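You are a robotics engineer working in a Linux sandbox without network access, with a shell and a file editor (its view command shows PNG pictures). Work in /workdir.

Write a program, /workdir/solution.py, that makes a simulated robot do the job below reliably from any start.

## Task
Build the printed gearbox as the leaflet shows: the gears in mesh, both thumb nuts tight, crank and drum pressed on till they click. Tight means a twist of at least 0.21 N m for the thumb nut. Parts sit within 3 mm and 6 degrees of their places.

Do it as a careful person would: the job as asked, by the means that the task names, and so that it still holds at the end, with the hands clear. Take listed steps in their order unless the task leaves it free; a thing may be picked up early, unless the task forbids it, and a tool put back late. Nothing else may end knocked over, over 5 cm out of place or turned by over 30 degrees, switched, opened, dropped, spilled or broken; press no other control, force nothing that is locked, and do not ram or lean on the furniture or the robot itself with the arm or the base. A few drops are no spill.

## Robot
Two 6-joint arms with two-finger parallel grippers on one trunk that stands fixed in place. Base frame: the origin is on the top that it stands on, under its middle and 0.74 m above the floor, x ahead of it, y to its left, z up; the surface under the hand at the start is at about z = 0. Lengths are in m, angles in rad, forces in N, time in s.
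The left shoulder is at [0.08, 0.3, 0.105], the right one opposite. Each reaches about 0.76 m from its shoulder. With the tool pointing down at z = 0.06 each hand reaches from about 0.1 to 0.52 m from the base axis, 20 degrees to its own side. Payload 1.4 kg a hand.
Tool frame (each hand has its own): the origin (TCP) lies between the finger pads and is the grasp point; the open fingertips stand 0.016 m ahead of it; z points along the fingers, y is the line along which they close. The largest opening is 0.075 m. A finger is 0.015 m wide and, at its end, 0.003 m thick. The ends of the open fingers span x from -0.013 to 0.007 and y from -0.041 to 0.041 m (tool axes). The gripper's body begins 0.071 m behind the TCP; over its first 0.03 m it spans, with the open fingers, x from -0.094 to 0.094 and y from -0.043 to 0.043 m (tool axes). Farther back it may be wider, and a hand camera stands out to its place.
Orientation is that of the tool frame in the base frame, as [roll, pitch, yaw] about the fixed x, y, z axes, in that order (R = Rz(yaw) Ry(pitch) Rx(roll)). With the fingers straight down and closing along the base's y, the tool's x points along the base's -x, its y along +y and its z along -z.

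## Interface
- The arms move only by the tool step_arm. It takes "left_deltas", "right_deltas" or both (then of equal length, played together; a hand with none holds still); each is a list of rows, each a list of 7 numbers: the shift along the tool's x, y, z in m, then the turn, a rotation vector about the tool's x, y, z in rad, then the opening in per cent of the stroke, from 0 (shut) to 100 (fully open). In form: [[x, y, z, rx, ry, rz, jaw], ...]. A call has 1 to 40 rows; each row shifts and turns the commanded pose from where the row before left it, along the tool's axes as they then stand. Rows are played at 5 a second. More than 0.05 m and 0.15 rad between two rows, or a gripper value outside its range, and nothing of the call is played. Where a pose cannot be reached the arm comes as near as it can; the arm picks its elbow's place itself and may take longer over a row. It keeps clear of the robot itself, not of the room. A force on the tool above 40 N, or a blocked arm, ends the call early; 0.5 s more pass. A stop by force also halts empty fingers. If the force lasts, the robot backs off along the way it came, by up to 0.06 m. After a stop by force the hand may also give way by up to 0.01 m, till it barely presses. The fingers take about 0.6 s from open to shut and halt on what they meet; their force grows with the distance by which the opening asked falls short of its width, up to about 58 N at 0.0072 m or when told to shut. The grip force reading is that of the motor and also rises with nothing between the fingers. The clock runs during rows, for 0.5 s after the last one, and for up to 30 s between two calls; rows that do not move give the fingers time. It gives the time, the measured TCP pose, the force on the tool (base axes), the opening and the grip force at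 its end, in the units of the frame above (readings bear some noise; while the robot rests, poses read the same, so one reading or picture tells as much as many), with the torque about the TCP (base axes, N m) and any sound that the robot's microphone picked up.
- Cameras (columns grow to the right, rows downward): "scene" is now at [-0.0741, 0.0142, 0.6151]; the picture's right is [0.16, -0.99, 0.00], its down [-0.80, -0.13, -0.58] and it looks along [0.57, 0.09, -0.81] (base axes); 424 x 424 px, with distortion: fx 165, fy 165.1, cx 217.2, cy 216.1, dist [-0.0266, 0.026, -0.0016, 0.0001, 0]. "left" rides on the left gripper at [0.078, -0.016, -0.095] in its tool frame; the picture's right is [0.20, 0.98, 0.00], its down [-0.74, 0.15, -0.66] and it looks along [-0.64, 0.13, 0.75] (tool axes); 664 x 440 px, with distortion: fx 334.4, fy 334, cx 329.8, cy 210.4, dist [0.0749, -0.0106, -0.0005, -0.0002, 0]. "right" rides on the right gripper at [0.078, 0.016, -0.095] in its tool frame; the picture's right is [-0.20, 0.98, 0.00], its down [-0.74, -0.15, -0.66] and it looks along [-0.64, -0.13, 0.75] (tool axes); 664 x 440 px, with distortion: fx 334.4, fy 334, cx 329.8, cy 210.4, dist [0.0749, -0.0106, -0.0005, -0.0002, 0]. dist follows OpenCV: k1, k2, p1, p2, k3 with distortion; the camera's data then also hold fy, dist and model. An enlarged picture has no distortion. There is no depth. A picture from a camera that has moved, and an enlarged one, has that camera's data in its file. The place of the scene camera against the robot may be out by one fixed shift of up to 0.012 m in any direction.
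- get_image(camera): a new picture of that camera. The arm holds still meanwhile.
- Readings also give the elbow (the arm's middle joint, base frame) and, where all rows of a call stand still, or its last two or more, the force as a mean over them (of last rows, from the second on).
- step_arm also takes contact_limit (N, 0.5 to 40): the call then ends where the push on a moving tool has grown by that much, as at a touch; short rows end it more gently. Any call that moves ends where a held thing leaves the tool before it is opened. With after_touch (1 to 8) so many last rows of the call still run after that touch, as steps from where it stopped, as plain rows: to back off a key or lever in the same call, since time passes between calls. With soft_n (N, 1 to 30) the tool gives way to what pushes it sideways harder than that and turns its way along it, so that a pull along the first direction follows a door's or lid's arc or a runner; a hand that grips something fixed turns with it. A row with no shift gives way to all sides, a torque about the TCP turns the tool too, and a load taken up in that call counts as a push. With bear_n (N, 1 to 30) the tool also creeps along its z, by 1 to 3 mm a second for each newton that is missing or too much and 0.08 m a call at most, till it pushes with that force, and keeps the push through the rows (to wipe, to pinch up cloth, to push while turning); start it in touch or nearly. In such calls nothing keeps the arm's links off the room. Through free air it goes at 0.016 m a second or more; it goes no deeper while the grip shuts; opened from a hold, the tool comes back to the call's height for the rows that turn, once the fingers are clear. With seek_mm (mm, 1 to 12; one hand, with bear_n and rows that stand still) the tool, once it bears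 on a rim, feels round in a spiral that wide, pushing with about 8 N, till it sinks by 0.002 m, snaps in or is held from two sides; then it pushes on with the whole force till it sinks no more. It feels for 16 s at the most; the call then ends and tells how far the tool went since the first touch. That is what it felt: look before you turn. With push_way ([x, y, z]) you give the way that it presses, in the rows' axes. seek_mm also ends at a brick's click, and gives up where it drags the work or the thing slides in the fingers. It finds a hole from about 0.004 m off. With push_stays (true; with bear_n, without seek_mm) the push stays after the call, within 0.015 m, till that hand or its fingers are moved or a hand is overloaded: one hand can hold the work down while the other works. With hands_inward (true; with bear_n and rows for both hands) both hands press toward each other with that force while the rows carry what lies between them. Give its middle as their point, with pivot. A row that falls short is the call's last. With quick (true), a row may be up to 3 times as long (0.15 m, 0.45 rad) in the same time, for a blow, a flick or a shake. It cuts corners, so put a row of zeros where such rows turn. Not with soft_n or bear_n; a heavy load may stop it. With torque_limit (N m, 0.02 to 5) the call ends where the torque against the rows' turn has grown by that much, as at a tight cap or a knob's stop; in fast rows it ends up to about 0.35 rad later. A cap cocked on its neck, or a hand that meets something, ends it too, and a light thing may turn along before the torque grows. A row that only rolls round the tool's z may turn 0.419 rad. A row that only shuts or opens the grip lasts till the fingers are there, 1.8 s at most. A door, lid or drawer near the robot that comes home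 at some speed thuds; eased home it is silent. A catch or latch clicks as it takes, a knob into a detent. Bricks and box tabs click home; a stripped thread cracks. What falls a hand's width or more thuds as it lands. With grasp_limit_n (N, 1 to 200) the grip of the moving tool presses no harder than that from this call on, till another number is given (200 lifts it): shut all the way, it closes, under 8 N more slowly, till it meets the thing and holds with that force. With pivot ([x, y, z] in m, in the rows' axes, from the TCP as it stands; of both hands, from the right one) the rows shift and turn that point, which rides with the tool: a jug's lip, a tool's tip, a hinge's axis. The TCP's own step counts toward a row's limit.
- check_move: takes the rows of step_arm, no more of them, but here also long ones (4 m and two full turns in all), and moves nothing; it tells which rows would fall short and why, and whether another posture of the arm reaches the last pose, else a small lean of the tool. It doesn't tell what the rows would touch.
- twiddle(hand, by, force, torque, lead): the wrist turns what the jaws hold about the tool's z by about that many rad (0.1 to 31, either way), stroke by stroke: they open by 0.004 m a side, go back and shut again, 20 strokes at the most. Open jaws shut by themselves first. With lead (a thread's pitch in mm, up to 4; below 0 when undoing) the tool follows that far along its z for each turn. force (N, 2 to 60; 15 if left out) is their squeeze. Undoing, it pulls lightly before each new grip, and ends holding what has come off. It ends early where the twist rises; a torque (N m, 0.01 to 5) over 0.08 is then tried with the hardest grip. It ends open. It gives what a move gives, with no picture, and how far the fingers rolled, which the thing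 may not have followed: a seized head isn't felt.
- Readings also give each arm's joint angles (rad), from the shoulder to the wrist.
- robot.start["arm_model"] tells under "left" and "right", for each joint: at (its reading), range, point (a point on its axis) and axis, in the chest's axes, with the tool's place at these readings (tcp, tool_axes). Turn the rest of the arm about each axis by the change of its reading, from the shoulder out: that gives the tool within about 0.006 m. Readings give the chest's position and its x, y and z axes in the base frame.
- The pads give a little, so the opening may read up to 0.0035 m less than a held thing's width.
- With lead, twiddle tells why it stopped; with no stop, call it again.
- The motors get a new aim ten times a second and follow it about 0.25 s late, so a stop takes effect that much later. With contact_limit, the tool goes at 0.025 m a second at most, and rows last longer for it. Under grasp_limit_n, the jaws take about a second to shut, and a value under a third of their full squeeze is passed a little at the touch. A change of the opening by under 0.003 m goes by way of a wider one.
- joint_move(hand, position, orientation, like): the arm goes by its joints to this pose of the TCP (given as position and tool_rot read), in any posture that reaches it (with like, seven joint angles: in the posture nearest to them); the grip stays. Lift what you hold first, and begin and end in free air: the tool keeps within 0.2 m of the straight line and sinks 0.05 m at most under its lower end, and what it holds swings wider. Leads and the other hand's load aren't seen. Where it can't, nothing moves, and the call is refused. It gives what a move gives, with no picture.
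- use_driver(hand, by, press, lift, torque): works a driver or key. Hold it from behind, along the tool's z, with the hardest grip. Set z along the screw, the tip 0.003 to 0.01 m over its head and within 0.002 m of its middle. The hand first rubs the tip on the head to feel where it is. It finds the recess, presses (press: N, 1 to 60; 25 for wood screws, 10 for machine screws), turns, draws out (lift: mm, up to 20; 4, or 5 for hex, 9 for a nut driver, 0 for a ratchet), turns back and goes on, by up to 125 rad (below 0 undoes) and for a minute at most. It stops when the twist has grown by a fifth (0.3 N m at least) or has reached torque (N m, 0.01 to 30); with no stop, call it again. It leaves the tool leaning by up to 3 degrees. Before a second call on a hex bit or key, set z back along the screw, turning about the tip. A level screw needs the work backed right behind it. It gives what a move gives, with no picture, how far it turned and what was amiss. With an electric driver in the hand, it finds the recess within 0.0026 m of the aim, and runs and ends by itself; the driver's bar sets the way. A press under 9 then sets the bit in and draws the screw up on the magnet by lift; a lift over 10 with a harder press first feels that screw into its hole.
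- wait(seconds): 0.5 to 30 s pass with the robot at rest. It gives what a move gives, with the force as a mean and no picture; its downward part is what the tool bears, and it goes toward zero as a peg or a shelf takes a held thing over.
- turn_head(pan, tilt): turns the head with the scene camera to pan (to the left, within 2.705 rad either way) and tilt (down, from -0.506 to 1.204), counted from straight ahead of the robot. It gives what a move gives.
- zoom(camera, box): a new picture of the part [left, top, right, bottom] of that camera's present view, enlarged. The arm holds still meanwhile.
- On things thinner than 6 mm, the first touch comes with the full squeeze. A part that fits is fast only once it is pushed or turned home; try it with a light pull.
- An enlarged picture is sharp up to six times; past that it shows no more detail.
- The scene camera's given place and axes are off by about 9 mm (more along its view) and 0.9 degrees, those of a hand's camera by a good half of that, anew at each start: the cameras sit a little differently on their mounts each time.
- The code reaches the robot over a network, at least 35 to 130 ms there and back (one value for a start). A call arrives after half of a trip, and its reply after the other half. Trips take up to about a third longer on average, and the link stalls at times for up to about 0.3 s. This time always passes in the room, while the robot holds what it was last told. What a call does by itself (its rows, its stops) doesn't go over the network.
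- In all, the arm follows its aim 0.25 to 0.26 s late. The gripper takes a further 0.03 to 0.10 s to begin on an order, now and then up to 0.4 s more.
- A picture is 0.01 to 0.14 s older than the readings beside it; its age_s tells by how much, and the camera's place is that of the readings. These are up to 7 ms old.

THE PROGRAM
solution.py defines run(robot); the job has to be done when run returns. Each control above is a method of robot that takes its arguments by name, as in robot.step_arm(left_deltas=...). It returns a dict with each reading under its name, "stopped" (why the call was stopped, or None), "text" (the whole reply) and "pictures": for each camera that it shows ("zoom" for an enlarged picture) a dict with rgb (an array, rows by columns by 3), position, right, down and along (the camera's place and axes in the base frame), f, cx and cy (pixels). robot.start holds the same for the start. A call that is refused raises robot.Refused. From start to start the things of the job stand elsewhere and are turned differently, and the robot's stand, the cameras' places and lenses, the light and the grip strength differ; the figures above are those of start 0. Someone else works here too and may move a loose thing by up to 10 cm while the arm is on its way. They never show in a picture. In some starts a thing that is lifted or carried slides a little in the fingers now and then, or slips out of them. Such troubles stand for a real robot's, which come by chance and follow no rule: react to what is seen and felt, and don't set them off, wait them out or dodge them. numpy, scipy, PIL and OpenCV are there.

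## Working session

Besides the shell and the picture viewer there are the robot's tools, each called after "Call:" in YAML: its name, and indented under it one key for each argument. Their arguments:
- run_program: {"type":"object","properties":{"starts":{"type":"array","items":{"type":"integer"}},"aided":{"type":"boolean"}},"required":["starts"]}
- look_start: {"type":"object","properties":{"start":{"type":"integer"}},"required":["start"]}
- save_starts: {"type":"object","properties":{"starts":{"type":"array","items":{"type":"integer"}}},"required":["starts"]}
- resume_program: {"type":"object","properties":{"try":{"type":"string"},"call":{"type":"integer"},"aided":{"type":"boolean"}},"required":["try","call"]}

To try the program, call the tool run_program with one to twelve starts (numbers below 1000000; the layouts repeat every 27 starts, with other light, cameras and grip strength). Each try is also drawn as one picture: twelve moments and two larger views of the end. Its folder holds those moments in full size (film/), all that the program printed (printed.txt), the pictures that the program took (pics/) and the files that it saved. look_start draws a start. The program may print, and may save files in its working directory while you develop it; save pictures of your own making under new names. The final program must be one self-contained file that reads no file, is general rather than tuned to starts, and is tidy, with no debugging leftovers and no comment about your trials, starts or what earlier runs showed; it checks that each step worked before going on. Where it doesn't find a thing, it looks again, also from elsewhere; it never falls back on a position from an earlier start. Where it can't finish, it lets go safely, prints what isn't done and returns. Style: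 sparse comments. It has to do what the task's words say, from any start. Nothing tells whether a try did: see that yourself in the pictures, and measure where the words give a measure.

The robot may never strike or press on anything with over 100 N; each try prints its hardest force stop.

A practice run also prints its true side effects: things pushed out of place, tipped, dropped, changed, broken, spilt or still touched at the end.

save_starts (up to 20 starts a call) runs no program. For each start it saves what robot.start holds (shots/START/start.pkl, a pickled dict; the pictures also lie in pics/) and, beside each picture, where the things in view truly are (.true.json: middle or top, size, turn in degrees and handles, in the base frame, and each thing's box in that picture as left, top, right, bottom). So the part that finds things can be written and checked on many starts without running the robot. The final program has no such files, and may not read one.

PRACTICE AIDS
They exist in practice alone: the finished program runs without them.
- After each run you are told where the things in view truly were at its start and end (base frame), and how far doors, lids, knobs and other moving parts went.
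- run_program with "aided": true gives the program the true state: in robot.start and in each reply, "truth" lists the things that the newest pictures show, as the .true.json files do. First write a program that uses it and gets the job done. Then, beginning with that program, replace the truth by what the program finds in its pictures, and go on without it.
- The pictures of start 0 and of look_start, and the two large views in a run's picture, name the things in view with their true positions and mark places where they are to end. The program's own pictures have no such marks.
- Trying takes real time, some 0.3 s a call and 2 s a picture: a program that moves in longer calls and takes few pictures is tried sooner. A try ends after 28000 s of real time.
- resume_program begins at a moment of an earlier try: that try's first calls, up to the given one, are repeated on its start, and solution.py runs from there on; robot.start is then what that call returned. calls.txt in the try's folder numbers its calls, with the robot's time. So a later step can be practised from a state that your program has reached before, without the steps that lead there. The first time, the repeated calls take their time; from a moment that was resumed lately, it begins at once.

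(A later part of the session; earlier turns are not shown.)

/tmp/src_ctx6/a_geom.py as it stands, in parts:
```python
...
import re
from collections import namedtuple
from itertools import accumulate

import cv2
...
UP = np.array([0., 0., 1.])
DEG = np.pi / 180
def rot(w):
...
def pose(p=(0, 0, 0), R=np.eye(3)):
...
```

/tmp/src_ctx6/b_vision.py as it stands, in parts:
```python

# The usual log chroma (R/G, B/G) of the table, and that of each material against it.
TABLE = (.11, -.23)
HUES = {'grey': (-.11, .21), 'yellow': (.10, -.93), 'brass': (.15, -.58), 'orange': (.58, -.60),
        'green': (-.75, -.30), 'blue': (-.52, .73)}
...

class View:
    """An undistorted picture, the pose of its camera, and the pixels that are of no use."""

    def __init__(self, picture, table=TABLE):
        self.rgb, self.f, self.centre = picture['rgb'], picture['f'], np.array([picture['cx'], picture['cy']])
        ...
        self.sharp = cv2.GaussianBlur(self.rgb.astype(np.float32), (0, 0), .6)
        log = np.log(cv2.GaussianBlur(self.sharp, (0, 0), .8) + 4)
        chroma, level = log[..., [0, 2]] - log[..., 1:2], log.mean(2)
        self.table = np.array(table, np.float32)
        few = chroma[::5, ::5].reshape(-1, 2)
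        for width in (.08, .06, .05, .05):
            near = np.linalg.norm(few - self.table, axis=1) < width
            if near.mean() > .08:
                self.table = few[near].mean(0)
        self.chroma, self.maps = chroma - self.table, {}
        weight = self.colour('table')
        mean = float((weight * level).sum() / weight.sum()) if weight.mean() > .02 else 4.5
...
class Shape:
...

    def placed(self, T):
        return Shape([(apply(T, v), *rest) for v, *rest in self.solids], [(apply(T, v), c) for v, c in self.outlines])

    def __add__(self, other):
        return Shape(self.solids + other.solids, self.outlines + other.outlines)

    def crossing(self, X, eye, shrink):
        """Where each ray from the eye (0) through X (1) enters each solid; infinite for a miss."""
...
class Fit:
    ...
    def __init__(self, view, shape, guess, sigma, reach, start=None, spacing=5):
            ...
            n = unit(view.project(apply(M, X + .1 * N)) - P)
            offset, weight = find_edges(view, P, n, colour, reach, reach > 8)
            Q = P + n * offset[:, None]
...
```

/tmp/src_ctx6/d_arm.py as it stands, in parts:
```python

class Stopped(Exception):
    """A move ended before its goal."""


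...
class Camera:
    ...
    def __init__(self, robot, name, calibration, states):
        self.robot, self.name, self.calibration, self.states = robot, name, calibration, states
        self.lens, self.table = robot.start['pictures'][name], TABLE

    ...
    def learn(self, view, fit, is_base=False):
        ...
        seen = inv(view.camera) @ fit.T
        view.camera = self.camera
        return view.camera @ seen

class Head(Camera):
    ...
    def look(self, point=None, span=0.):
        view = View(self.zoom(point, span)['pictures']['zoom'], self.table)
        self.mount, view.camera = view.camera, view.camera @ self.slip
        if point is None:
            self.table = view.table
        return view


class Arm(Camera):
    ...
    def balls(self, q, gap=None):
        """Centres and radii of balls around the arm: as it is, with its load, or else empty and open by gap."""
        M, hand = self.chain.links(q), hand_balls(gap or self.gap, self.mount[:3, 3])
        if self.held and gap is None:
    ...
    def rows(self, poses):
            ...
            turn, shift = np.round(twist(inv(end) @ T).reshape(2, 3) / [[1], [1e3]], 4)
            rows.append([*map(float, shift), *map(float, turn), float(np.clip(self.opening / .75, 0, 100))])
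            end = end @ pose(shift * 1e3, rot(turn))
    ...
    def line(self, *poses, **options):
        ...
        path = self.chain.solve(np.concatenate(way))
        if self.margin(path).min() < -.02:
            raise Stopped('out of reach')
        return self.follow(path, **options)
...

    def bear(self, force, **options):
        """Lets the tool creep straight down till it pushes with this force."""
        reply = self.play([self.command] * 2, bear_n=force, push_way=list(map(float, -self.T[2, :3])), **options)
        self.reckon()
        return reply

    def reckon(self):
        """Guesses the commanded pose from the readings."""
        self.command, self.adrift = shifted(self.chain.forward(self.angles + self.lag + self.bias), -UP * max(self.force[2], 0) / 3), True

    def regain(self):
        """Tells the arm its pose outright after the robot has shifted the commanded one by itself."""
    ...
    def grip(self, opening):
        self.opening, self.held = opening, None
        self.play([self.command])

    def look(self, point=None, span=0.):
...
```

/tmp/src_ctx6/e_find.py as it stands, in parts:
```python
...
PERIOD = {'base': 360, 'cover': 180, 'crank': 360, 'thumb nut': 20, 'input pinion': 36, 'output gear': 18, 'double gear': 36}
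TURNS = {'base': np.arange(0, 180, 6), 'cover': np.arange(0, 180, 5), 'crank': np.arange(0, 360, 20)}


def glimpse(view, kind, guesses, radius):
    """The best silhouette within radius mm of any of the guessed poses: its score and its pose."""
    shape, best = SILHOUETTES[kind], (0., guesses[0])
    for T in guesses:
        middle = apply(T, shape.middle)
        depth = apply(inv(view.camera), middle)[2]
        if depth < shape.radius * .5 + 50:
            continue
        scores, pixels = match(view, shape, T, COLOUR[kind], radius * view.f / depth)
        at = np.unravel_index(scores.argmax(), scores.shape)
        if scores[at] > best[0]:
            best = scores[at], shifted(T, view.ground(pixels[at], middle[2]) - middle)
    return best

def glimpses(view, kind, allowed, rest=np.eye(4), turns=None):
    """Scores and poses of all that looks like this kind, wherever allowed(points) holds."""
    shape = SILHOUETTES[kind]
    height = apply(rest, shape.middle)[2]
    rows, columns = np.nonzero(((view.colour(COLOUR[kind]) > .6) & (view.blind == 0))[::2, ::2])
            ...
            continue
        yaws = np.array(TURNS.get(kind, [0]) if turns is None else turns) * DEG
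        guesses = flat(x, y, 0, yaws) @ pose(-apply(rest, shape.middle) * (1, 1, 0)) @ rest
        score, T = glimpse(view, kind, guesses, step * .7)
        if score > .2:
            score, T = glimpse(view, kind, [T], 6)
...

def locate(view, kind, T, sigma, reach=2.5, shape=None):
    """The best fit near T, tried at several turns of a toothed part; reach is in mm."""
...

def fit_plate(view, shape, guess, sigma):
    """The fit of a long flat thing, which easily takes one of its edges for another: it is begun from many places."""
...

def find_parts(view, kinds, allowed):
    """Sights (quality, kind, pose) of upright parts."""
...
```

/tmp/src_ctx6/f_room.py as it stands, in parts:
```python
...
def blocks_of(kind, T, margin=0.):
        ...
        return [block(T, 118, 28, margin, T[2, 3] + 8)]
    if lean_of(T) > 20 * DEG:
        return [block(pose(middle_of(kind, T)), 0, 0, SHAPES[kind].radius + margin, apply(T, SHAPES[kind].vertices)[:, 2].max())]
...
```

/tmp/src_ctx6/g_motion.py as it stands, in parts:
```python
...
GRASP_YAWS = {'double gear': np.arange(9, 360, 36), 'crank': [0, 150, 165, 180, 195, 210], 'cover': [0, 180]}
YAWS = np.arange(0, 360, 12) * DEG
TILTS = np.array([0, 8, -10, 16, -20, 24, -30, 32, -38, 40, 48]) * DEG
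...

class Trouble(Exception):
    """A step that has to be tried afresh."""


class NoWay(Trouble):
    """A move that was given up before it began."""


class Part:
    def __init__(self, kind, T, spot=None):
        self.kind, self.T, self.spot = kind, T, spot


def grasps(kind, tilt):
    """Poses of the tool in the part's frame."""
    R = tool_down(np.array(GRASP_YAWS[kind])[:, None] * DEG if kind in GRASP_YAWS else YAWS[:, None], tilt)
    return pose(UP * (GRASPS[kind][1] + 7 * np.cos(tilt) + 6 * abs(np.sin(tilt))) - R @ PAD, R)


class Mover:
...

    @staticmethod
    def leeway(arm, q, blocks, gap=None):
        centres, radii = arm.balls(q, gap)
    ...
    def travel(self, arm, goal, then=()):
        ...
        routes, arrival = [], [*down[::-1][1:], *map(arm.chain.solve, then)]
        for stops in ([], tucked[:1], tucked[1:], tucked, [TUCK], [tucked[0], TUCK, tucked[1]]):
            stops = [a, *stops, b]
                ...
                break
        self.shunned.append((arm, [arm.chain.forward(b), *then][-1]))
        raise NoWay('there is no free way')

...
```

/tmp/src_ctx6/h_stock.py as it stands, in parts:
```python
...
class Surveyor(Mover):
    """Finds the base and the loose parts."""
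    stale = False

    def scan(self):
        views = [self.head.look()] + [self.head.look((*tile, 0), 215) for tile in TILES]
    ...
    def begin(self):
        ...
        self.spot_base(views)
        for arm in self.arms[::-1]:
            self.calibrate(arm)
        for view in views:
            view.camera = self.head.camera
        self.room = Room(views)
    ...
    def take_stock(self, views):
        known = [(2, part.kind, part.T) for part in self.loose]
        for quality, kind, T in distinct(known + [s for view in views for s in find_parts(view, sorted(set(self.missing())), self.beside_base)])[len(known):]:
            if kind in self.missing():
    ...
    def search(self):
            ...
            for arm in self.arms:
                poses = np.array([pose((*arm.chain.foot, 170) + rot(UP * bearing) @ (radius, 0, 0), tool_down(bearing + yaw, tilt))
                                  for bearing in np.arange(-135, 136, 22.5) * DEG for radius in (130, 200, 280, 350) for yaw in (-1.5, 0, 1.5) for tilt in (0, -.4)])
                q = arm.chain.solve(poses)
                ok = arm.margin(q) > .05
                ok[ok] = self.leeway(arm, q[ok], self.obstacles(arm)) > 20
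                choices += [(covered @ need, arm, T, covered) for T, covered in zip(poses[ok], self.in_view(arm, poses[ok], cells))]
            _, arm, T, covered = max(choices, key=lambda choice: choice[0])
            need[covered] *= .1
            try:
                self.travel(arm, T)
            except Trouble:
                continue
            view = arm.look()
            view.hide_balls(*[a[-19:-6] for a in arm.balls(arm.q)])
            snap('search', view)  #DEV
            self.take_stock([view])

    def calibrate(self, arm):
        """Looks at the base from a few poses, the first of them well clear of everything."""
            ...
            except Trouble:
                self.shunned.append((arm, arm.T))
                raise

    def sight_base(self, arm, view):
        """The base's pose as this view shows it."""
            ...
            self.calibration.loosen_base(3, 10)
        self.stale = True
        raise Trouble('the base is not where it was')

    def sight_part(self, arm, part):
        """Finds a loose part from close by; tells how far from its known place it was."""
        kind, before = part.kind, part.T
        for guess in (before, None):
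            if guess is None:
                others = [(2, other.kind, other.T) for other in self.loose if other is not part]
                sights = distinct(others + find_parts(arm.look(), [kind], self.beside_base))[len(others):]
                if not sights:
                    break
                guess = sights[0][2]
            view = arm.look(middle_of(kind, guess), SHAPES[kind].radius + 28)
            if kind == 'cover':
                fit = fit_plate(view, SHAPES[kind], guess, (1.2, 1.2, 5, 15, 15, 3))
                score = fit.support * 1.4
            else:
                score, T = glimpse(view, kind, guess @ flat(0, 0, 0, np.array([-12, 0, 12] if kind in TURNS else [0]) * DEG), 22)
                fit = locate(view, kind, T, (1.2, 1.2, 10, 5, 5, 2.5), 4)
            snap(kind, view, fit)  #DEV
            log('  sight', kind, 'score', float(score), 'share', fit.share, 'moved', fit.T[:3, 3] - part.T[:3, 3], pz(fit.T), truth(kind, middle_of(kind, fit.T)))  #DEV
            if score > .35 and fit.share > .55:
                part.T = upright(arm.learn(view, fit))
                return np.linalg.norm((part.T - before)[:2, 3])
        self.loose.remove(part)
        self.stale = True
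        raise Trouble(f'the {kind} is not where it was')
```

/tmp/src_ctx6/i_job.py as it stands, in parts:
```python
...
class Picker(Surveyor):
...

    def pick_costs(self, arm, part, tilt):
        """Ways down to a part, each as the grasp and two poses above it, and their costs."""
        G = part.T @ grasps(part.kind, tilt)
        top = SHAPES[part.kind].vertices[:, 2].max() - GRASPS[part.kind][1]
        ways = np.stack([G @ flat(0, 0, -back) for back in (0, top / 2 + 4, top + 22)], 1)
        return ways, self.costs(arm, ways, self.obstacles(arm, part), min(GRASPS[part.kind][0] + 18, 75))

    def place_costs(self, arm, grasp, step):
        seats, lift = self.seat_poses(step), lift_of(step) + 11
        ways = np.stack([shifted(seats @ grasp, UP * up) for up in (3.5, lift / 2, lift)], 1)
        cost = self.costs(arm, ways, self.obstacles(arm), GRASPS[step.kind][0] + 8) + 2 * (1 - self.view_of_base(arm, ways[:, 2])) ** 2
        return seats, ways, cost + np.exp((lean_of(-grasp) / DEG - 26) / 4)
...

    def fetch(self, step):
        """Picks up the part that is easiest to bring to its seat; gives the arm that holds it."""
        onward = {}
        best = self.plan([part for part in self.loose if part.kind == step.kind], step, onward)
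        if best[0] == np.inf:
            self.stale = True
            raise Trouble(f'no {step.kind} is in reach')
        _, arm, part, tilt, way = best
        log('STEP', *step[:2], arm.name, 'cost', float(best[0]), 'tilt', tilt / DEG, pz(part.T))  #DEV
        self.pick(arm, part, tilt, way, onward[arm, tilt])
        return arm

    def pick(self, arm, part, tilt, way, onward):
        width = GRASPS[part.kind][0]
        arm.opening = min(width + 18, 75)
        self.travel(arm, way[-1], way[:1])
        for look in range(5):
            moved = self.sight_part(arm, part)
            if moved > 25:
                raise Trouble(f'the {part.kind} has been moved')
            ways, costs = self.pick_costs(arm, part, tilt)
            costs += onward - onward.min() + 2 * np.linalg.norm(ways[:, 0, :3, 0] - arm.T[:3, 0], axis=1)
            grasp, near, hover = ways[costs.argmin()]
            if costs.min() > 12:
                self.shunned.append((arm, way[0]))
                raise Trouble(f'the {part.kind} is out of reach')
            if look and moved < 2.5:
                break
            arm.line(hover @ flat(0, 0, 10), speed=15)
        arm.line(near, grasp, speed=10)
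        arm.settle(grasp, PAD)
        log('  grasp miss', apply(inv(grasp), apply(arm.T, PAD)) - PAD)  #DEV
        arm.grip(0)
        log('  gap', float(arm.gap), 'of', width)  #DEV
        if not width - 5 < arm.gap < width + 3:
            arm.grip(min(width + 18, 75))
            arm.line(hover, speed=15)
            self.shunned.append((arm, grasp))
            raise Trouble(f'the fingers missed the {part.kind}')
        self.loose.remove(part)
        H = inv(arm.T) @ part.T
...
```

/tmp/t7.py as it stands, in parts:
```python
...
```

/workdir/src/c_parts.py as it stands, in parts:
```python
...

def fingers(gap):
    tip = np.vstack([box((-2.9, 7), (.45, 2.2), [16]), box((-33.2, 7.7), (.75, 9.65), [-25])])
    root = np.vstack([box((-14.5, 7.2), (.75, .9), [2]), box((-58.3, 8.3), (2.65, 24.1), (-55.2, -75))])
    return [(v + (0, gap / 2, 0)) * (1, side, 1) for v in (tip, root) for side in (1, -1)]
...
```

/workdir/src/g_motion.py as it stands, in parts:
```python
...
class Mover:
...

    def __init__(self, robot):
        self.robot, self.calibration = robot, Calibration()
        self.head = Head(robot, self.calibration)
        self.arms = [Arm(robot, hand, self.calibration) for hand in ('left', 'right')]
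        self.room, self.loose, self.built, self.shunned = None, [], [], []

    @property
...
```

```bash
cd /workdir && for s in 0 4 6 10; do grep -e "seated crank" -e "seated wind" -e "seated cover" -e press runs/030_start$s/log.txt | cut -c1-170; done; grep -h "  travel" runs/030_start*/log.txt | awk '{print $6}' | sort | uniq -c; cat dev/t7.py
```

```text
[366 550s]   seated cover share 0.70 n 126 off [-0.2  0.2  0.   0.8 -0.   0.1] truth [308.  68.  50.] err [1.2 2.3 0.6] yaw 95.0 tilt 0
[564 1101s]   seated crank share 0.85 n 71 off [-0.1 -0.1 -1.1 -0.4 -0.   0.5] truth [304. 112.  73.] err [1.2 3.3 0.3] yaw -85.0 tilt 0
[587 1132s]   seated winding drum share 0.94 n 97 off [ 0.2 -0.  -0.9 -0.1 -0.5 -0.1] truth [313.  10.  67.] err [1.3 3.1 0.4] yaw 155.0 tilt 0
[380 569s]   seated cover share 0.75 n 96 off [ 0.1 -0.7 -0.3  0.7 -0.4  2.4] truth [328.  39.  50.] err [ 7.5 -8.   0.2] yaw -84.0 tilt 0
[593 1098s]   seated crank share 0.85 n 73 off [ 0.5 -0.2  1.4 -0.5  0.   0.2] truth [323.  84.  73.] err [ 8.9 -8.5  0. ] yaw -84.0 tilt 0
[618 1132s]   seated winding drum share 0.75 n 84 off [-0.4  0.3 -0.1  0.9  0.3 -0.5] truth [334. -17.  67.] err [ 3.8 -8.8  0.6] yaw -6.0 tilt 0
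[418 669s]   seated cover share 0.51 n 80 off [-0.2 -1.  -0.5  0.6 -0.6  2.6] truth [398.  55.  50.] err [-6.2  3.  -1.2] yaw -136.0 tilt 0
[669 1357s]   seated crank share 0.87 n 69 off [ 0.1 -0.7 -0.7 -0.7 -0.   0.3] truth [367.  24.  73.] err [-6.6  3.6 -1. ] yaw 44.0 tilt 0
[697 1397s]   seated winding drum share 0.90 n 96 off [-0.5  0.2 -0.8 -0.   0.8  0.4] truth [440.  95.  67.] err [-7.9  3.1 -0.9] yaw 74.0 tilt 0
[375 572s]   seated cover share 0.77 n 96 off [ 0.1 -0.5 -0.4  0.4 -0.5  1.8] truth [304.  26.  50.] err [-13.4  -4.4   0.4] yaw -89.0 tilt 0
[571 1106s]   seated crank share 0.94 n 78 off [-0.4  0.7 -0.6  1.2  0.5  1.2] truth [303.  71.  73.] err [-15.7  -4.5  -0.4] yaw -90.0 tilt 0
[594 1137s]   seated winding drum share 0.94 n 91 off [ 0.2 -0.1 -1.1  0.4 -0.  -0.1] truth [305. -30.  67.] err [-15.5  -6.1   0.3] yaw 97.0 tilt 0
    437 2
     58 3
      1 4
"""feasibility of picks with true places on all shown layouts"""
import sys; sys.path.insert(0,'/workdir/dev')
from lib import *
import json
names={'gearbox cover':'cover','gearbox base':'base',**{k:k for k in GRASPS}}
def things(s):
    th=[]
    for f in glob.glob(f'/workdir/shots/{s}/pics/*.true.json'):
        for t in json.load(open(f))['things']:
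            if t['name'] in names and not any(t['name']==u['name'] and np.allclose(t['centre'],u['centre'],atol=.003) for u in th): th.append(t)
    out=[]
    for t in th:
        k=names[t['name']]; T=flat(*np.array(t['centre'][:2])*1e3,0,t['yaw']*DEG); out.append(Part(k,T@pose(-SHAPES[k].middle*(1,1,0))))
    return out
def log(*a): pass
def make(s,extra=()):
    class R: start=pickle.load(open(f'/workdir/shots/{s}/start.pkl','rb'))
    j=Job(R); th=things(s)+list(extra); j.calibration.set_base([p for p in th if p.kind=='base'][0].T); j.loose=[p for p in th if p.kind!='base']
    class Rm: walls=[]
    j.room=Rm; return j
if __name__=='__main__':
  for s in range(17):
    j=make(s,{0:[Part('input pinion',flat(148,334))],13:[Part('output gear',flat(1,160))]}.get(s,()))
    for part in j.loose:
        c=part.T[:2,3]; d=min(np.hypot(*(c-(60,300))),np.hypot(*(c-(60,-300)))); m=np.hypot(*(c-(20,0)))
        if not(d<135 or d>520 or m<100): continue
        o=[]
        for arm in j.arms:
            for t in TILTS:
                cs=j.pick_costs(arm,part,t)[1]
                if np.isfinite(cs.min()): o.append((cs.min()+5*t*t,'%s%d:%.1f(%d)'%(arm.name[0],round(t/DEG),cs.min(),np.isfinite(cs).sum())))
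        print(s,part.kind,c.round(),'T%d M%d'%(d,m),' '.join(x[1] for x in sorted(o)[:4]))
```

```bash
cd /workdir && python3 - <<'EOF'
def sub(p, *pairs):
    s=open(p).read()
    for a,b in pairs:
        assert s.count(a)==1,(p,a,s.count(a))
        s=s.replace(a,b)
    open(p,'w').write(s)

sub('src/b_vision.py',
("""# The usual log chroma (R/G, B/G) of the table, and that of each material against it.
TABLE = (.11, -.23)
""","""# The log chroma (R/G, B/G) of each material against that of the table.
"""),
("""class View:
    \"\"\"An undistorted""","""def log_colours(rgb):
    log = np.log(cv2.GaussianBlur(rgb.astype(np.float32), (0, 0), 1) + 4)
    return log[..., [0, 2]] - log[..., 1:2], log.mean(2)


def table_chroma(picture):
    \"\"\"The colour that the table has for this camera.\"\"\"
    X = apply(inv(camera_of(picture)), box(np.arange(120, 480, 5), np.arange(-380, 400, 5), [0]))
    P = X[:, :2] / np.maximum(X[:, 2:], 5) * picture['f'] + (picture['cx'], picture['cy'])
    chroma = sample(log_colours(picture['rgb'])[0], P[None, ((P > 0) & (P < picture['rgb'].shape[1::-1])).all(1)])[0]
    greyness = chroma @ HUES['grey']
    mode = np.median(chroma[greyness < np.median(greyness)], 0)
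    for width in (.1, .06, .04):
        near = np.linalg.norm(chroma - mode, axis=1) < width
        mode = chroma[near].mean(0) if near.any() else mode
    return mode


class View:
    \"\"\"An undistorted"""),
("def __init__(self, picture, table=TABLE):","def __init__(self, picture, table):"),
("""        log = np.log(cv2.GaussianBlur(self.sharp, (0, 0), .8) + 4)
        chroma, level = log[..., [0, 2]] - log[..., 1:2], log.mean(2)
        self.table = np.array(table, np.float32)
        few = chroma[::5, ::5].reshape(-1, 2)
        for width in (.08, .06, .05, .05):
            near = np.linalg.norm(few - self.table, axis=1) < width
            if near.mean() > .08:
                self.table = few[near].mean(0)
        self.chroma, self.maps = chroma - self.table, {}
""","""        chroma, level = log_colours(self.rgb)
        few = chroma[::5, ::5].reshape(-1, 2)
        for _ in range(2):
            near = np.linalg.norm(few - table, axis=1) < .05
            table = few[near].mean(0) if near.mean() > .08 else table
        self.chroma, self.maps = chroma - table, {}
"""),
("offset, weight = find_edges(view, P, n, colour, reach, reach > 8)","offset, weight = find_edges(view, P, n, colour, reach, reach > 8 and colour.max() >= 0)"),
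("""    def placed(self, T):
        return Shape([(apply(T, v), *rest) for v, *rest in self.solids], [(apply(T, v), c) for v, c in self.outlines])

    def __add__(self, other):
        return Shape(self.solids + other.solids, self.outlines + other.outlines)

""",""),
)
sub('src/c_parts.py',
("""

def fingers(gap):""","""PLAIN = {kind: Shape([(v, None, creases) for v, _, creases in shape.solids], shape.outlines) for kind, shape in SHAPES.items()}


def fingers(gap):"""))

sub('src/d_arm.py',
("""class Stopped(Exception):
    \"\"\"A move ended before its goal.\"\"\"
""","""class Trouble(Exception):
    \"\"\"A step that has to be tried afresh.\"\"\"


class Stopped(Trouble):
    \"\"\"A move that ended before its goal.\"\"\"


class NoWay(Trouble):
    \"\"\"A move that was given up before it began.\"\"\"
"""),
("self.lens, self.table = robot.start['pictures'][name], TABLE","self.lens = robot.start['pictures'][name]\n        self.table = table_chroma(self.lens)"),
("""        self.mount, view.camera = view.camera, view.camera @ self.slip
        if point is None:
            self.table = view.table
""","""        self.mount, view.camera = view.camera, view.camera @ self.slip
"""),
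("""        if point is None:
            self.table = view.table
        view.camera = self.camera
        doubt""","""        view.camera = self.camera
        doubt"""),
("""    def bear(self, force, **options):
        \"\"\"Lets the tool creep straight down till it pushes with this force.\"\"\"
        reply = self.play([self.command] * 2, bear_n=force, push_way=list(map(float, -self.T[2, :3])), **options)
        self.reckon()
        return reply

    def reckon(self):
        \"\"\"Guesses the commanded pose from the readings.\"\"\"
        self.command, self.adrift = shifted(self.chain.forward(self.angles + self.lag + self.bias), -UP * max(self.force[2], 0) / 3), True

""",""),
("""        self.opening, self.held = opening, None
        self.play([self.command])
""","""        self.opening, self.held = min(opening, 75), None
        with suppress(Stopped):
            self.play([self.command])
"""),
("float(np.clip(self.opening / .75, 0, 100))","float(self.opening / .75)"),
("""        if self.margin(path).min() < -.02:
            raise Stopped('out of reach')""","""        if self.margin(path).min() < -.02:
            raise Trouble('the arm does not reach there')"""),
)
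sub('src/a_geom.py',("from collections import namedtuple\n","from collections import namedtuple\nfrom contextlib import suppress\n"))
sub('src/g_motion.py',
("""class Trouble(Exception):
    \"\"\"A step that has to be tried afresh.\"\"\"


class NoWay(Trouble):
    \"\"\"A move that was given up before it began.\"\"\"


""",""),
("for stops in ([], tucked[:1], tucked[1:], tucked, [TUCK], [tucked[0], TUCK, tucked[1]]):",
 "for stops in ([], self.rise(arm, (a + b) / 2, blocks)[-1:], tucked[:1], tucked[1:], tucked, [TUCK], [tucked[0], TUCK, tucked[1]]):"),
)
EOF
grep -n "placed\|TABLE\|\.table" src/*.py dev/lib.py | grep -v "'table'"
```

```text
src/d_arm.py:51:        self.table = table_chroma(self.lens)
src/d_arm.py:109:        view = View(self.zoom(point, span)['pictures']['zoom'], self.table)
src/d_arm.py:264:        view = View(self.zoom(point, span)['pictures']['zoom'], self.table)
dev/lib.py:37:    q=arm.chain.solve(camera_of(p)@inv(arm.mount)); arm.angles=q; arm.slack=0*q; v=View(p,arm.table); v.camera=arm.camera
```

```bash
cd /workdir && cat > dev/ed.py <<'EOF'
def sub(p, *pairs):
    p='/workdir/'+p; s=open(p).read()
    for a,b in pairs:
        assert s.count(a)==1,(p,a,s.count(a))
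        s=s.replace(a,b)
    open(p,'w').write(s)
def between(p, start, end, new):
    """replaces from start up to (not including) end; end None = to the end of the file"""
    p='/workdir/'+p; s=open(p).read(); assert s.count(start)==1,(p,start,s.count(start))
    i=s.index(start); j=len(s) if end is None else s.index(end,i+1)
    open(p,'w').write(s[:i]+new+s[j:])
EOF
cd dev && python3 - <<'EOF'
from ed import *
sub('src/e_find.py',
("""'crank': np.arange(0, 360, 20)}
""","""'crank': np.arange(0, 360, 20)}
# Tubes look the same from either end. LEANS: how far from upright a part that has fallen may lie.
TUBES = ('pillar', 'long spacer', 'short spacer', 'winding drum')
LEANS = {**dict.fromkeys(TUBES, [90]), 'thumb nut': [90, 180], 'input pinion': [101], 'output gear': [90, 138], 'double gear': [90, 135, 180]}


def resting(kind, R):
    \"\"\"The part turned by R with its lowest point on the table and its middle over the origin.\"\"\"
    shape = SHAPES[kind]
    return pose(-(R @ shape.middle) * (1, 1, 0) - UP * (shape.vertices @ R[2]).min(), R)


def is_toppled(T):
    return lean_of(T) > 20 * DEG
"""),
("""def glimpses(view, kind, allowed, rest=np.eye(4), turns=None):
    \"\"\"Scores and poses of all that looks like this kind, wherever allowed(points) holds.\"\"\"
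    shape = SILHOUETTES[kind]
""","""def glimpses(view, kind, allowed, lean=0):
    \"\"\"Scores and poses of all that looks like this kind, wherever allowed(points) holds.\"\"\"
    shape, rest = SILHOUETTES[kind], resting(kind, rot((0, lean * DEG, 0)))
    yaws = np.array(np.arange(0, 180 if kind in TUBES else 360, 15) if lean % 180 else TURNS.get(kind, [0])) * DEG
"""),
("""        yaws = np.array(TURNS.get(kind, [0]) if turns is None else turns) * DEG
        guesses = flat(x, y, 0, yaws) @ pose(-apply(rest, shape.middle) * (1, 1, 0)) @ rest
        score, T = glimpse(view, kind, guesses, step * .7)
""","""        score, T = glimpse(view, kind, flat(x, y, 0, yaws) @ rest, step * .7)
"""))
between('src/e_find.py','def locate(','def fit_plate','''def locate(view, kind, T, sigma, reach, shifts=()):
    """The best fit within reach (mm) of T, tried at several turns of a toothed part. If it is poor, it is begun
    again with each of the shifts, also without regard to colour."""
    spins = {'double gear': 6, 'input pinion': 3, 'output gear': 3, 'thumb nut': 2}.get(kind, 1) if sigma[2] > 5 else 1
    reach = max(6., reach * view.f / max(apply(inv(view.camera), middle_of(kind, T))[2], 50))
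    guesses = [T @ flat(0, 0, 0, k / spins * PERIOD.get(kind, 0) * DEG) for k in range(spins)]
    fit, T = max(((Fit(view, SHAPES[kind], guess, sigma, reach), guess) for guess in guesses), key=lambda pair: pair[0].count)
    rivals = [Fit(view, shapes[kind], shifted(T, d), sigma, reach) for shapes in (SHAPES, PLAIN) * int(fit.share < .7) for d in shifts]
    return max([fit, *rivals], key=lambda fit: fit.count)


''')
between('src/e_find.py','def find_parts(',None,'''def find_parts(view, kinds, allowed, fallen):
    """Sights (quality, kind, pose) of upright parts, and of toppled ones of the fallen kinds."""
    sights = []
    for kind in kinds:
        for lean in [0] + LEANS.get(kind, []) * (kind in fallen):
            for score, _, T in distinct([(score, kind, T) for score, T in glimpses(view, kind, allowed, lean) if score > .45]):
                fit = locate(view, kind, T, (6, 1, 10, 2, 5, 5) if lean % 180 else (1, 1, 10, 5, 5, 2), 8 if kind == 'cover' else 5)
                sights.append((score * fit.share, kind, fit.T if lean else flat(*fit.T[:2, 3], 0, yaw_of(fit.T))))
    return [sight for sight in sights if sight[0] > .25]
''')
sub('src/f_room.py',("if lean_of(T) > 20 * DEG:","if is_toppled(T):"))

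sub('src/h_stock.py',
("""    stale = False

    def scan""","""
    def __init__(self, robot):
        super().__init__(robot)
        self.stale, self.fallen = False, set()

    def scan"""),
("find_parts(view, sorted(set(self.missing())), self.beside_base)","find_parts(view, sorted(set(self.missing())), self.beside_base, self.fallen)"),
("""                poses = np.array([pose((*arm.chain.foot, 170) + rot(UP * bearing) @ (radius, 0, 0), tool_down(bearing + yaw, tilt))
                                  for bearing in np.arange(-135, 136, 22.5) * DEG for radius in (130, 200, 280, 350) for yaw in (-1.5, 0, 1.5) for tilt in (0, -.4)])
                q = arm.chain.solve(poses)
                ok = arm.margin(q) > .05
                ok[ok] = self.leeway(arm, q[ok], self.obstacles(arm)) > 20
                choices += [(covered @ need, arm, T, covered) for T, covered in zip(poses[ok], self.in_view(arm, poses[ok], cells))]
""","""                poses = np.array([pose((*arm.chain.foot, 115) + rot(UP * bearing) @ (radius, 0, 0), tool_down(bearing + yaw, tilt))
                                  for bearing in np.arange(-135, 181, 22.5) * DEG for radius in (130, 200, 280, 350) for yaw in (-1.5, 0, 1.5) for tilt in (0, .3)])
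                poses = poses[self.costs(arm, poses[:, None], self.obstacles(arm), None) < 1.5]
                choices += [(covered @ need, arm, T, covered) for T, covered in zip(poses, self.in_view(arm, poses, cells))]
"""),
("""            try:
                self.travel(arm, T)
            except Trouble:
                continue
            view = arm.look()
            view.hide_balls(*[a[-19:-6] for a in arm.balls(arm.q)])
            snap('search', view)  #DEV
            self.take_stock([view])
""","""            with suppress(Trouble):
                self.travel(arm, T)
                view = arm.look()
                view.hide_balls(*[a[-19:-6] for a in arm.balls(arm.q)])
                snap('search', view)  #DEV
                self.take_stock([view])
"""))
between('src/h_stock.py','    def calibrate(','    def sight_base(','''    def overlook(self, arm, height, along, roll):
        """Takes the hand to where its camera has the base before it."""
        poses = np.array([pose(apply(self.base, (along + u, v, height)), tool_down(yaw, tilt))
                          for u in (-40, 0, 40) for v in (-110, -55, 0, 55, 110) for yaw in YAWS for tilt in (0, .25, .5)])
        q = arm.chain.solve(poses)
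        poses, q = poses[arm.margin(q) > .12], q[arm.margin(q) > .12]
        if not len(q):
            raise NoWay('the base is out of reach')
        cost = np.exp((min(height - 100, 50) - self.leeway(arm, q, self.obstacles(arm))) / 10) * .3 - 2 * self.view_of_base(arm, poses)
        cost += (q[:, 5] - roll) ** 2 + 1.5 * (1 + poses[:, 2, 2]) + np.linalg.norm(poses[:, :3, 3] - apply(self.base, (along, 0, height)), axis=1) / 150
        cost += 4. * ~self.in_view(arm, poses, apply(self.base, [(along, 0, 40)]))[:, 0]
        self.travel(arm, poses[(cost + self.aversion(arm, poses)).argmin()])

    def calibrate(self, arm):
        """Looks at the base from a few poses, the first of them well clear of everything."""
        for height, along, roll in ((175, 0, 0), (125, -50, .9), (115, 50, -.9)):
            self.overlook(arm, height, along, roll)
            view = arm.look()
            if height == 175:
                arm.find_fingers(view)
            self.sight_base(arm, view)

''')
sub('src/h_stock.py',
("""        self.stale = True
        raise Trouble('the base is not where it was')""","""        self.shunned.append((arm, arm.T))
        self.stale = True
        raise Trouble('the base is not where it was')"""))
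between('src/h_stock.py','    def sight_part(',None,'''    def sight_part(self, arm, part):
        """Finds a loose part from close by; tells how far from its known place it was."""
        kind, before = part.kind, part.T
        for guess in [before] * (kind not in self.fallen) + [None]:
            if guess is None:
                others = [(2, other.kind, other.T) for other in self.loose if other is not part]
                sights = distinct(others + find_parts(arm.look(), [kind], self.beside_base, self.fallen))[len(others):]
                if not sights:
                    break
                guess = sights[0][2]
            view = arm.look(middle_of(kind, guess), SHAPES[kind].radius + 28)
            if kind == 'cover':
                fit = fit_plate(view, SHAPES[kind], guess, (1.2, 1.2, 5, 15, 15, 3))
                score = fit.support * 1.4
            else:
                score, T = glimpse(view, kind, spun(guess, middle_of(kind, guess), np.array([-12, 0, 12] if kind in TURNS else [0]) * DEG), 22)
                fit = locate(view, kind, T, (5, 2, 10, 3, 5, 5) if is_toppled(T) else (1.2, 1.2, 10, 5, 5, 2.5), 4, [0])
            snap(kind, view, fit)  #DEV
            log('  sight', kind, 'score', float(score), 'share', fit.share, 'moved', fit.T[:3, 3] - part.T[:3, 3], pz(fit.T), truth(kind, middle_of(kind, fit.T)))  #DEV
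            if score > .35 and fit.share > (.4 if score > .7 else .55):
                part.T = fit.T if is_toppled(fit.T) else upright(arm.learn(view, fit))
                return np.linalg.norm(middle_of(kind, part.T) - middle_of(kind, before)) + 30 * (is_toppled(part.T) != is_toppled(before))
        self.loose.remove(part)
        self.shunned.append((arm, arm.T))
        self.stale = True
        raise Trouble(f'the {kind} is not where it was')
''')
EOF
```

```text
(no output)
```

```bash
cd /workdir/dev && python3 - <<'EOF'
from ed import *
sub('src/a_geom.py',("from contextlib import suppress\n","from contextlib import contextmanager, suppress\n"))
sub('src/g_motion.py',
("""    @staticmethod
    def in_view(""","""    @contextmanager
    def trying(self, arm, T):
        try:
            yield
        except Trouble:
            self.shunned.append((arm, T))
            raise

    @staticmethod
    def in_view("""),
("""        self.shunned.append((arm, [arm.chain.forward(b), *then][-1]))
""",""),
("""YAWS = np.arange""","""# For a toppled part: its width where it is gripped, and how far from its bottom that is.
SIDE_GRASPS = {'pillar': (16, 25), 'long spacer': (16, 14), 'short spacer': (16, 6), 'winding drum': (40, 9), 'thumb nut': (28, 9),
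               'input pinion': (16, 37), 'output gear': (54, 5), 'double gear': (54, 5)}
YAWS = np.arange"""),
("""        self.kind, self.T, self.spot = kind, T, spot

""","""        self.kind, self.T, self.spot = kind, T, spot

    @property
    def width(self):
        return (SIDE_GRASPS if is_toppled(self.T) else GRASPS)[self.kind][0]

"""),
("""    return pose(UP * (GRASPS[kind][1] + 7 * np.cos(tilt) + 6 * abs(np.sin(tilt))) - R @ PAD, R)
""","""    return pose(UP * (GRASPS[kind][1] + overhang(tilt)) - R @ PAD, R)


def overhang(tilt):
    \"\"\"How far the fingertips reach below the middle of the pads.\"\"\"
    return 7 * np.cos(tilt) + 6 * abs(np.sin(tilt))


def side_grasps(part, tilt):
    \"\"\"Poses of the tool across a toppled part, leaning toward an end that may be its top.\"\"\"
    shape, station, poses = SHAPES[part.kind], SIDE_GRASPS[part.kind][1], []
    heading = np.arctan2(part.T[1, 2], part.T[0, 2]) + np.pi * (tilt > 0)
    ends = [(heading, station)] + [(heading + np.pi, 2 * shape.middle[2] - station)] * (part.kind in TUBES)
    for yaw, station in ends if part.T[2, 2] > -.95 else [(yaw, station) for yaw in YAWS]:
        point, R = apply(part.T, UP * station), tool_down(yaw, tilt)
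        point[2] = max(point[2], apply(part.T, shape.vertices)[:, 2].min() + 1.5 + overhang(tilt))
        poses.append(pose(point - R @ PAD, R))
    return np.array(poses)
"""))
sub('src/h_stock.py',
("""        self.shunned.append((arm, arm.T))
        self.stale = True
        raise Trouble('the base is not""","""        self.stale = True
        raise Trouble('the base is not"""),
("""        self.shunned.append((arm, arm.T))
        self.stale = True
        raise Trouble(f'the {kind} is not""","""        self.stale = True
        raise Trouble(f'the {kind} is not"""),
("""        self.travel(arm, poses[(cost + self.aversion(arm, poses)).argmin()])
""","""        T = poses[(cost + self.aversion(arm, poses)).argmin()]
        with self.trying(arm, T):
            self.travel(arm, T)
            view = arm.look()
            if height > 150:
                arm.find_fingers(view)
            return self.sight_base(arm, view)
"""),
("""        \"\"\"Takes the hand to where its camera has the base before it.\"\"\"
""","""        \"\"\"Takes the hand to where its camera has the base before it; gives the base's pose as seen from there.\"\"\"
"""),
("""        for arm in self.arms[::-1]:
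            self.calibrate(arm)
""","""        for arm in self.arms[::-1]:
            for height, along, roll in ((175, 0, 0), (125, -50, .9), (115, 50, -.9)):
                self.persist(self.overlook, arm, height, along, roll)
"""))
between('src/h_stock.py','    def calibrate(','    def sight_base(','')
between('src/i_job.py','    def pick_costs(','    def place_costs(','''    def pick_costs(self, arm, part, tilt):
        """Ways down to a part, each as the grasp and two poses above it, and their costs."""
        toppled = is_toppled(part.T)
        G = side_grasps(part, tilt) if toppled else part.T @ grasps(part.kind, tilt)
        top = apply(part.T, SHAPES[part.kind].vertices)[:, 2].max() - (1.5 if toppled else GRASPS[part.kind][1])
        ways = np.stack([G @ flat(0, 0, -back) for back in (0, top / 2 + 4, top + 22)], 1)
        return ways, self.costs(arm, ways, self.obstacles(arm, part), part.width + 18) + toppled * 20 * (1 - min(abs(tilt), .7))

''')
between('src/i_job.py','    def fetch(',None,'''    def fetch(self, step):
        """Picks up the part that is easiest to bring to its seat; gives the arm that holds it."""
        onward = {}
        best = self.plan([part for part in self.loose if part.kind == step.kind], step, onward)
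        if best[0] == np.inf:
            self.stale = True
            raise Trouble(f'no {step.kind} is in reach')
        _, arm, part, tilt, way = best
        log('STEP', *step[:2], arm.name, 'cost', float(best[0]), 'tilt', tilt / DEG, pz(part.T))  #DEV
        with self.trying(arm, way[0]):
            self.pick(arm, part, tilt, way, onward[arm, tilt])
        return arm

    def pick(self, arm, part, tilt, way, onward):
        kind, width = part.kind, part.width
        arm.opening = width + 18
        self.travel(arm, way[-1], way[:1])
        for look in range(5):
            moved = self.sight_part(arm, part)
            if moved > 25:
                raise NoWay(f'the {kind} has been moved')
            ways, costs = self.pick_costs(arm, part, tilt)
            costs += onward - onward.min() + 4 * np.linalg.norm(ways[:, 0, :3, :3] - arm.T[:3, :3], axis=(1, 2)) ** 2
            grasp, near, hover = ways[costs.argmin()]
            if costs.min() == np.inf or np.trace(grasp[:3, :3].T @ arm.T[:3, :3]) < 2:
                raise NoWay(f'the {kind} cannot be taken this way')
            if look and moved < 2.5:
                break
            arm.line(hover @ flat(0, 0, 10), speed=15)
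        arm.line(near, grasp, speed=10)
        arm.settle(grasp, PAD)
        log('  grasp miss', apply(inv(grasp), apply(arm.T, PAD)) - PAD)  #DEV
        arm.grip(0)
        log('  gap', float(arm.gap), 'of', width)  #DEV
        if not width - 5 < arm.gap < width + 3:
            arm.grip(width + 18)
            arm.line(hover, speed=15)
            raise Trouble(f'the fingers missed the {kind}')
        self.loose.remove(part)
        H = inv(arm.T) @ part.T
        if kind in TUBES and H[2, 2] > 0:
            H = H @ pose(2 * SHAPES[kind].middle, rot((0, np.pi, 0)))
        arm.held = Part(kind, shifted(H, (0, -apply(H, UP * GRASPS[kind][1])[1], 0)))
        arm.line(shifted(arm.T, UP * 4), shifted(arm.T, UP * 30) if is_toppled(part.T) else hover, speed=15)

    def sight_held(self, arm):
        """Finds how the part lies in the fingers; tells whether it was seen."""
        part = arm.held
        view = arm.look(middle_of(part.kind, arm.T @ part.T), SHAPES[part.kind].radius + 12)
        T = arm.T @ part.T
        if part.kind == 'cover':
            fit = fit_plate(view, SHAPES['cover'], T, (2, 3, 1, 3, 1.5, 2))
        else:
            slides = np.array([(0, 0, 0), (0, 0, 4), (0, 0, -4), (0, 0, 8), (0, 0, -8), (4, 0, 0), (-4, 0, 0)]) @ arm.T[:3, :3].T
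            fit = locate(view, part.kind, T, (2, 2, 8, 2, 2, 2), 3, slides)
        snap('held', view, fit)  #DEV
        log('  held', part.kind, 'share', fit.share, 'n', int(fit.count), 'support', fit.support, 'moved', twist(inv(T) @ fit.T) / np.repeat([DEG, 1], 3), 'lean', lean_of(fit.T) / DEG, truth(part.kind, middle_of(part.kind, fit.T)))  #DEV
        if fit.share > .4:
            part.T = inv(arm.T) @ fit.T
        return fit.share > .4

    def set_down(self, arm, step):
        """Puts the held part, as nearly upright as may be, on a free patch of the table from where it can be brought to its seat."""
        kind, grasp, blocks = arm.held.kind, inv(arm.held.T), self.obstacles(arm)
        cells = self.room.cells(SHAPES[kind].radius + 12)[0]
        room = clearance(blocks, cells[:, None] + 4 * UP, SHAPES[kind].radius)
        ease = np.min([((np.linalg.norm(cells[:, :2] - other.chain.foot, axis=1) - 290) / 90) ** 2 + self.onward(other, step, 0).min() for other in self.arms], 0)
        ease += np.where(room > 12, 4 * np.exp(-room / 20), np.inf)
        best, options = np.argsort(ease)[:24], []
        for lean in [0] + [6, 12, *LEANS.get(kind, [])] * int(grasp[2, 2] > -.8):
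            rest = resting(kind, rot(unit(np.cross(UP, grasp[:3, 2])) * lean * DEG))
            rests = np.concatenate([flat(*cell[:2], 0, YAWS[::2]) for cell in cells[best]]) @ rest
            ways = np.stack([shifted(rests @ grasp, UP * lift) for lift in (0, 35)], 1)
            costs = self.costs(arm, ways, blocks, arm.gap + 10) + np.repeat(ease[best], len(YAWS[::2])) + lean / 5
            options += [(cost, Part(kind, T if lean > 20 else upright(T)), T, way) for cost, T, way in zip(costs, rests, ways) if cost < np.inf]
        if not options:
            raise Trouble(f'there is no room for the {kind}')
        onward = {}
        cost, part, T, way = min(sorted(options, key=lambda o: o[0])[:30], key=lambda o: o[0] + min(self.plan([o[1]], step, onward)[0], 30))
        log('SET DOWN', kind, pz(T), 'cost', float(cost), 'tool tilt', lean_of(-way[0]) / DEG)  #DEV
        with self.trying(arm, way[0]):
            self.travel(arm, way[1], way[:1])
        self.sight_held(arm)
        goal = T @ inv(arm.held.T)
        arm.line(shifted(goal, UP * 8), speed=10)
        arm.line(shifted(goal, UP * -3), speed=6, free=False)
        self.loose.append(part)
        arm.grip(arm.gap + 20)
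        arm.line(shifted(arm.T, UP * 3) @ flat(0, 0, -35), speed=15, free=False)

    def holder(self):
        """The arm that has a part in its fingers, if any."""
        for arm in self.arms:
            if arm.held and arm.gap < GRASPS[arm.held.kind][0] * .4:
                self.fallen.add(arm.held.kind)
                arm.held, self.stale = None, True
        return next((arm for arm in self.arms if arm.held), None)
''')
sub('src/i_job.py',("GRASPS[step.kind][0] + 8) + 2","GRASPS[step.kind][0] + 8) + 2"))
sub('src/d_arm.py',("self.opening, self.held = min(opening, 75), None","self.opening, self.held = opening, None"),
("float(self.opening / .75)","float(min(self.opening / .75, 100))"),
("hand_balls(gap or self.gap, self.mount[:3, 3])","hand_balls(min(gap or self.gap, 75), self.mount[:3, 3])"))
EOF
```

```text
(no output)
```

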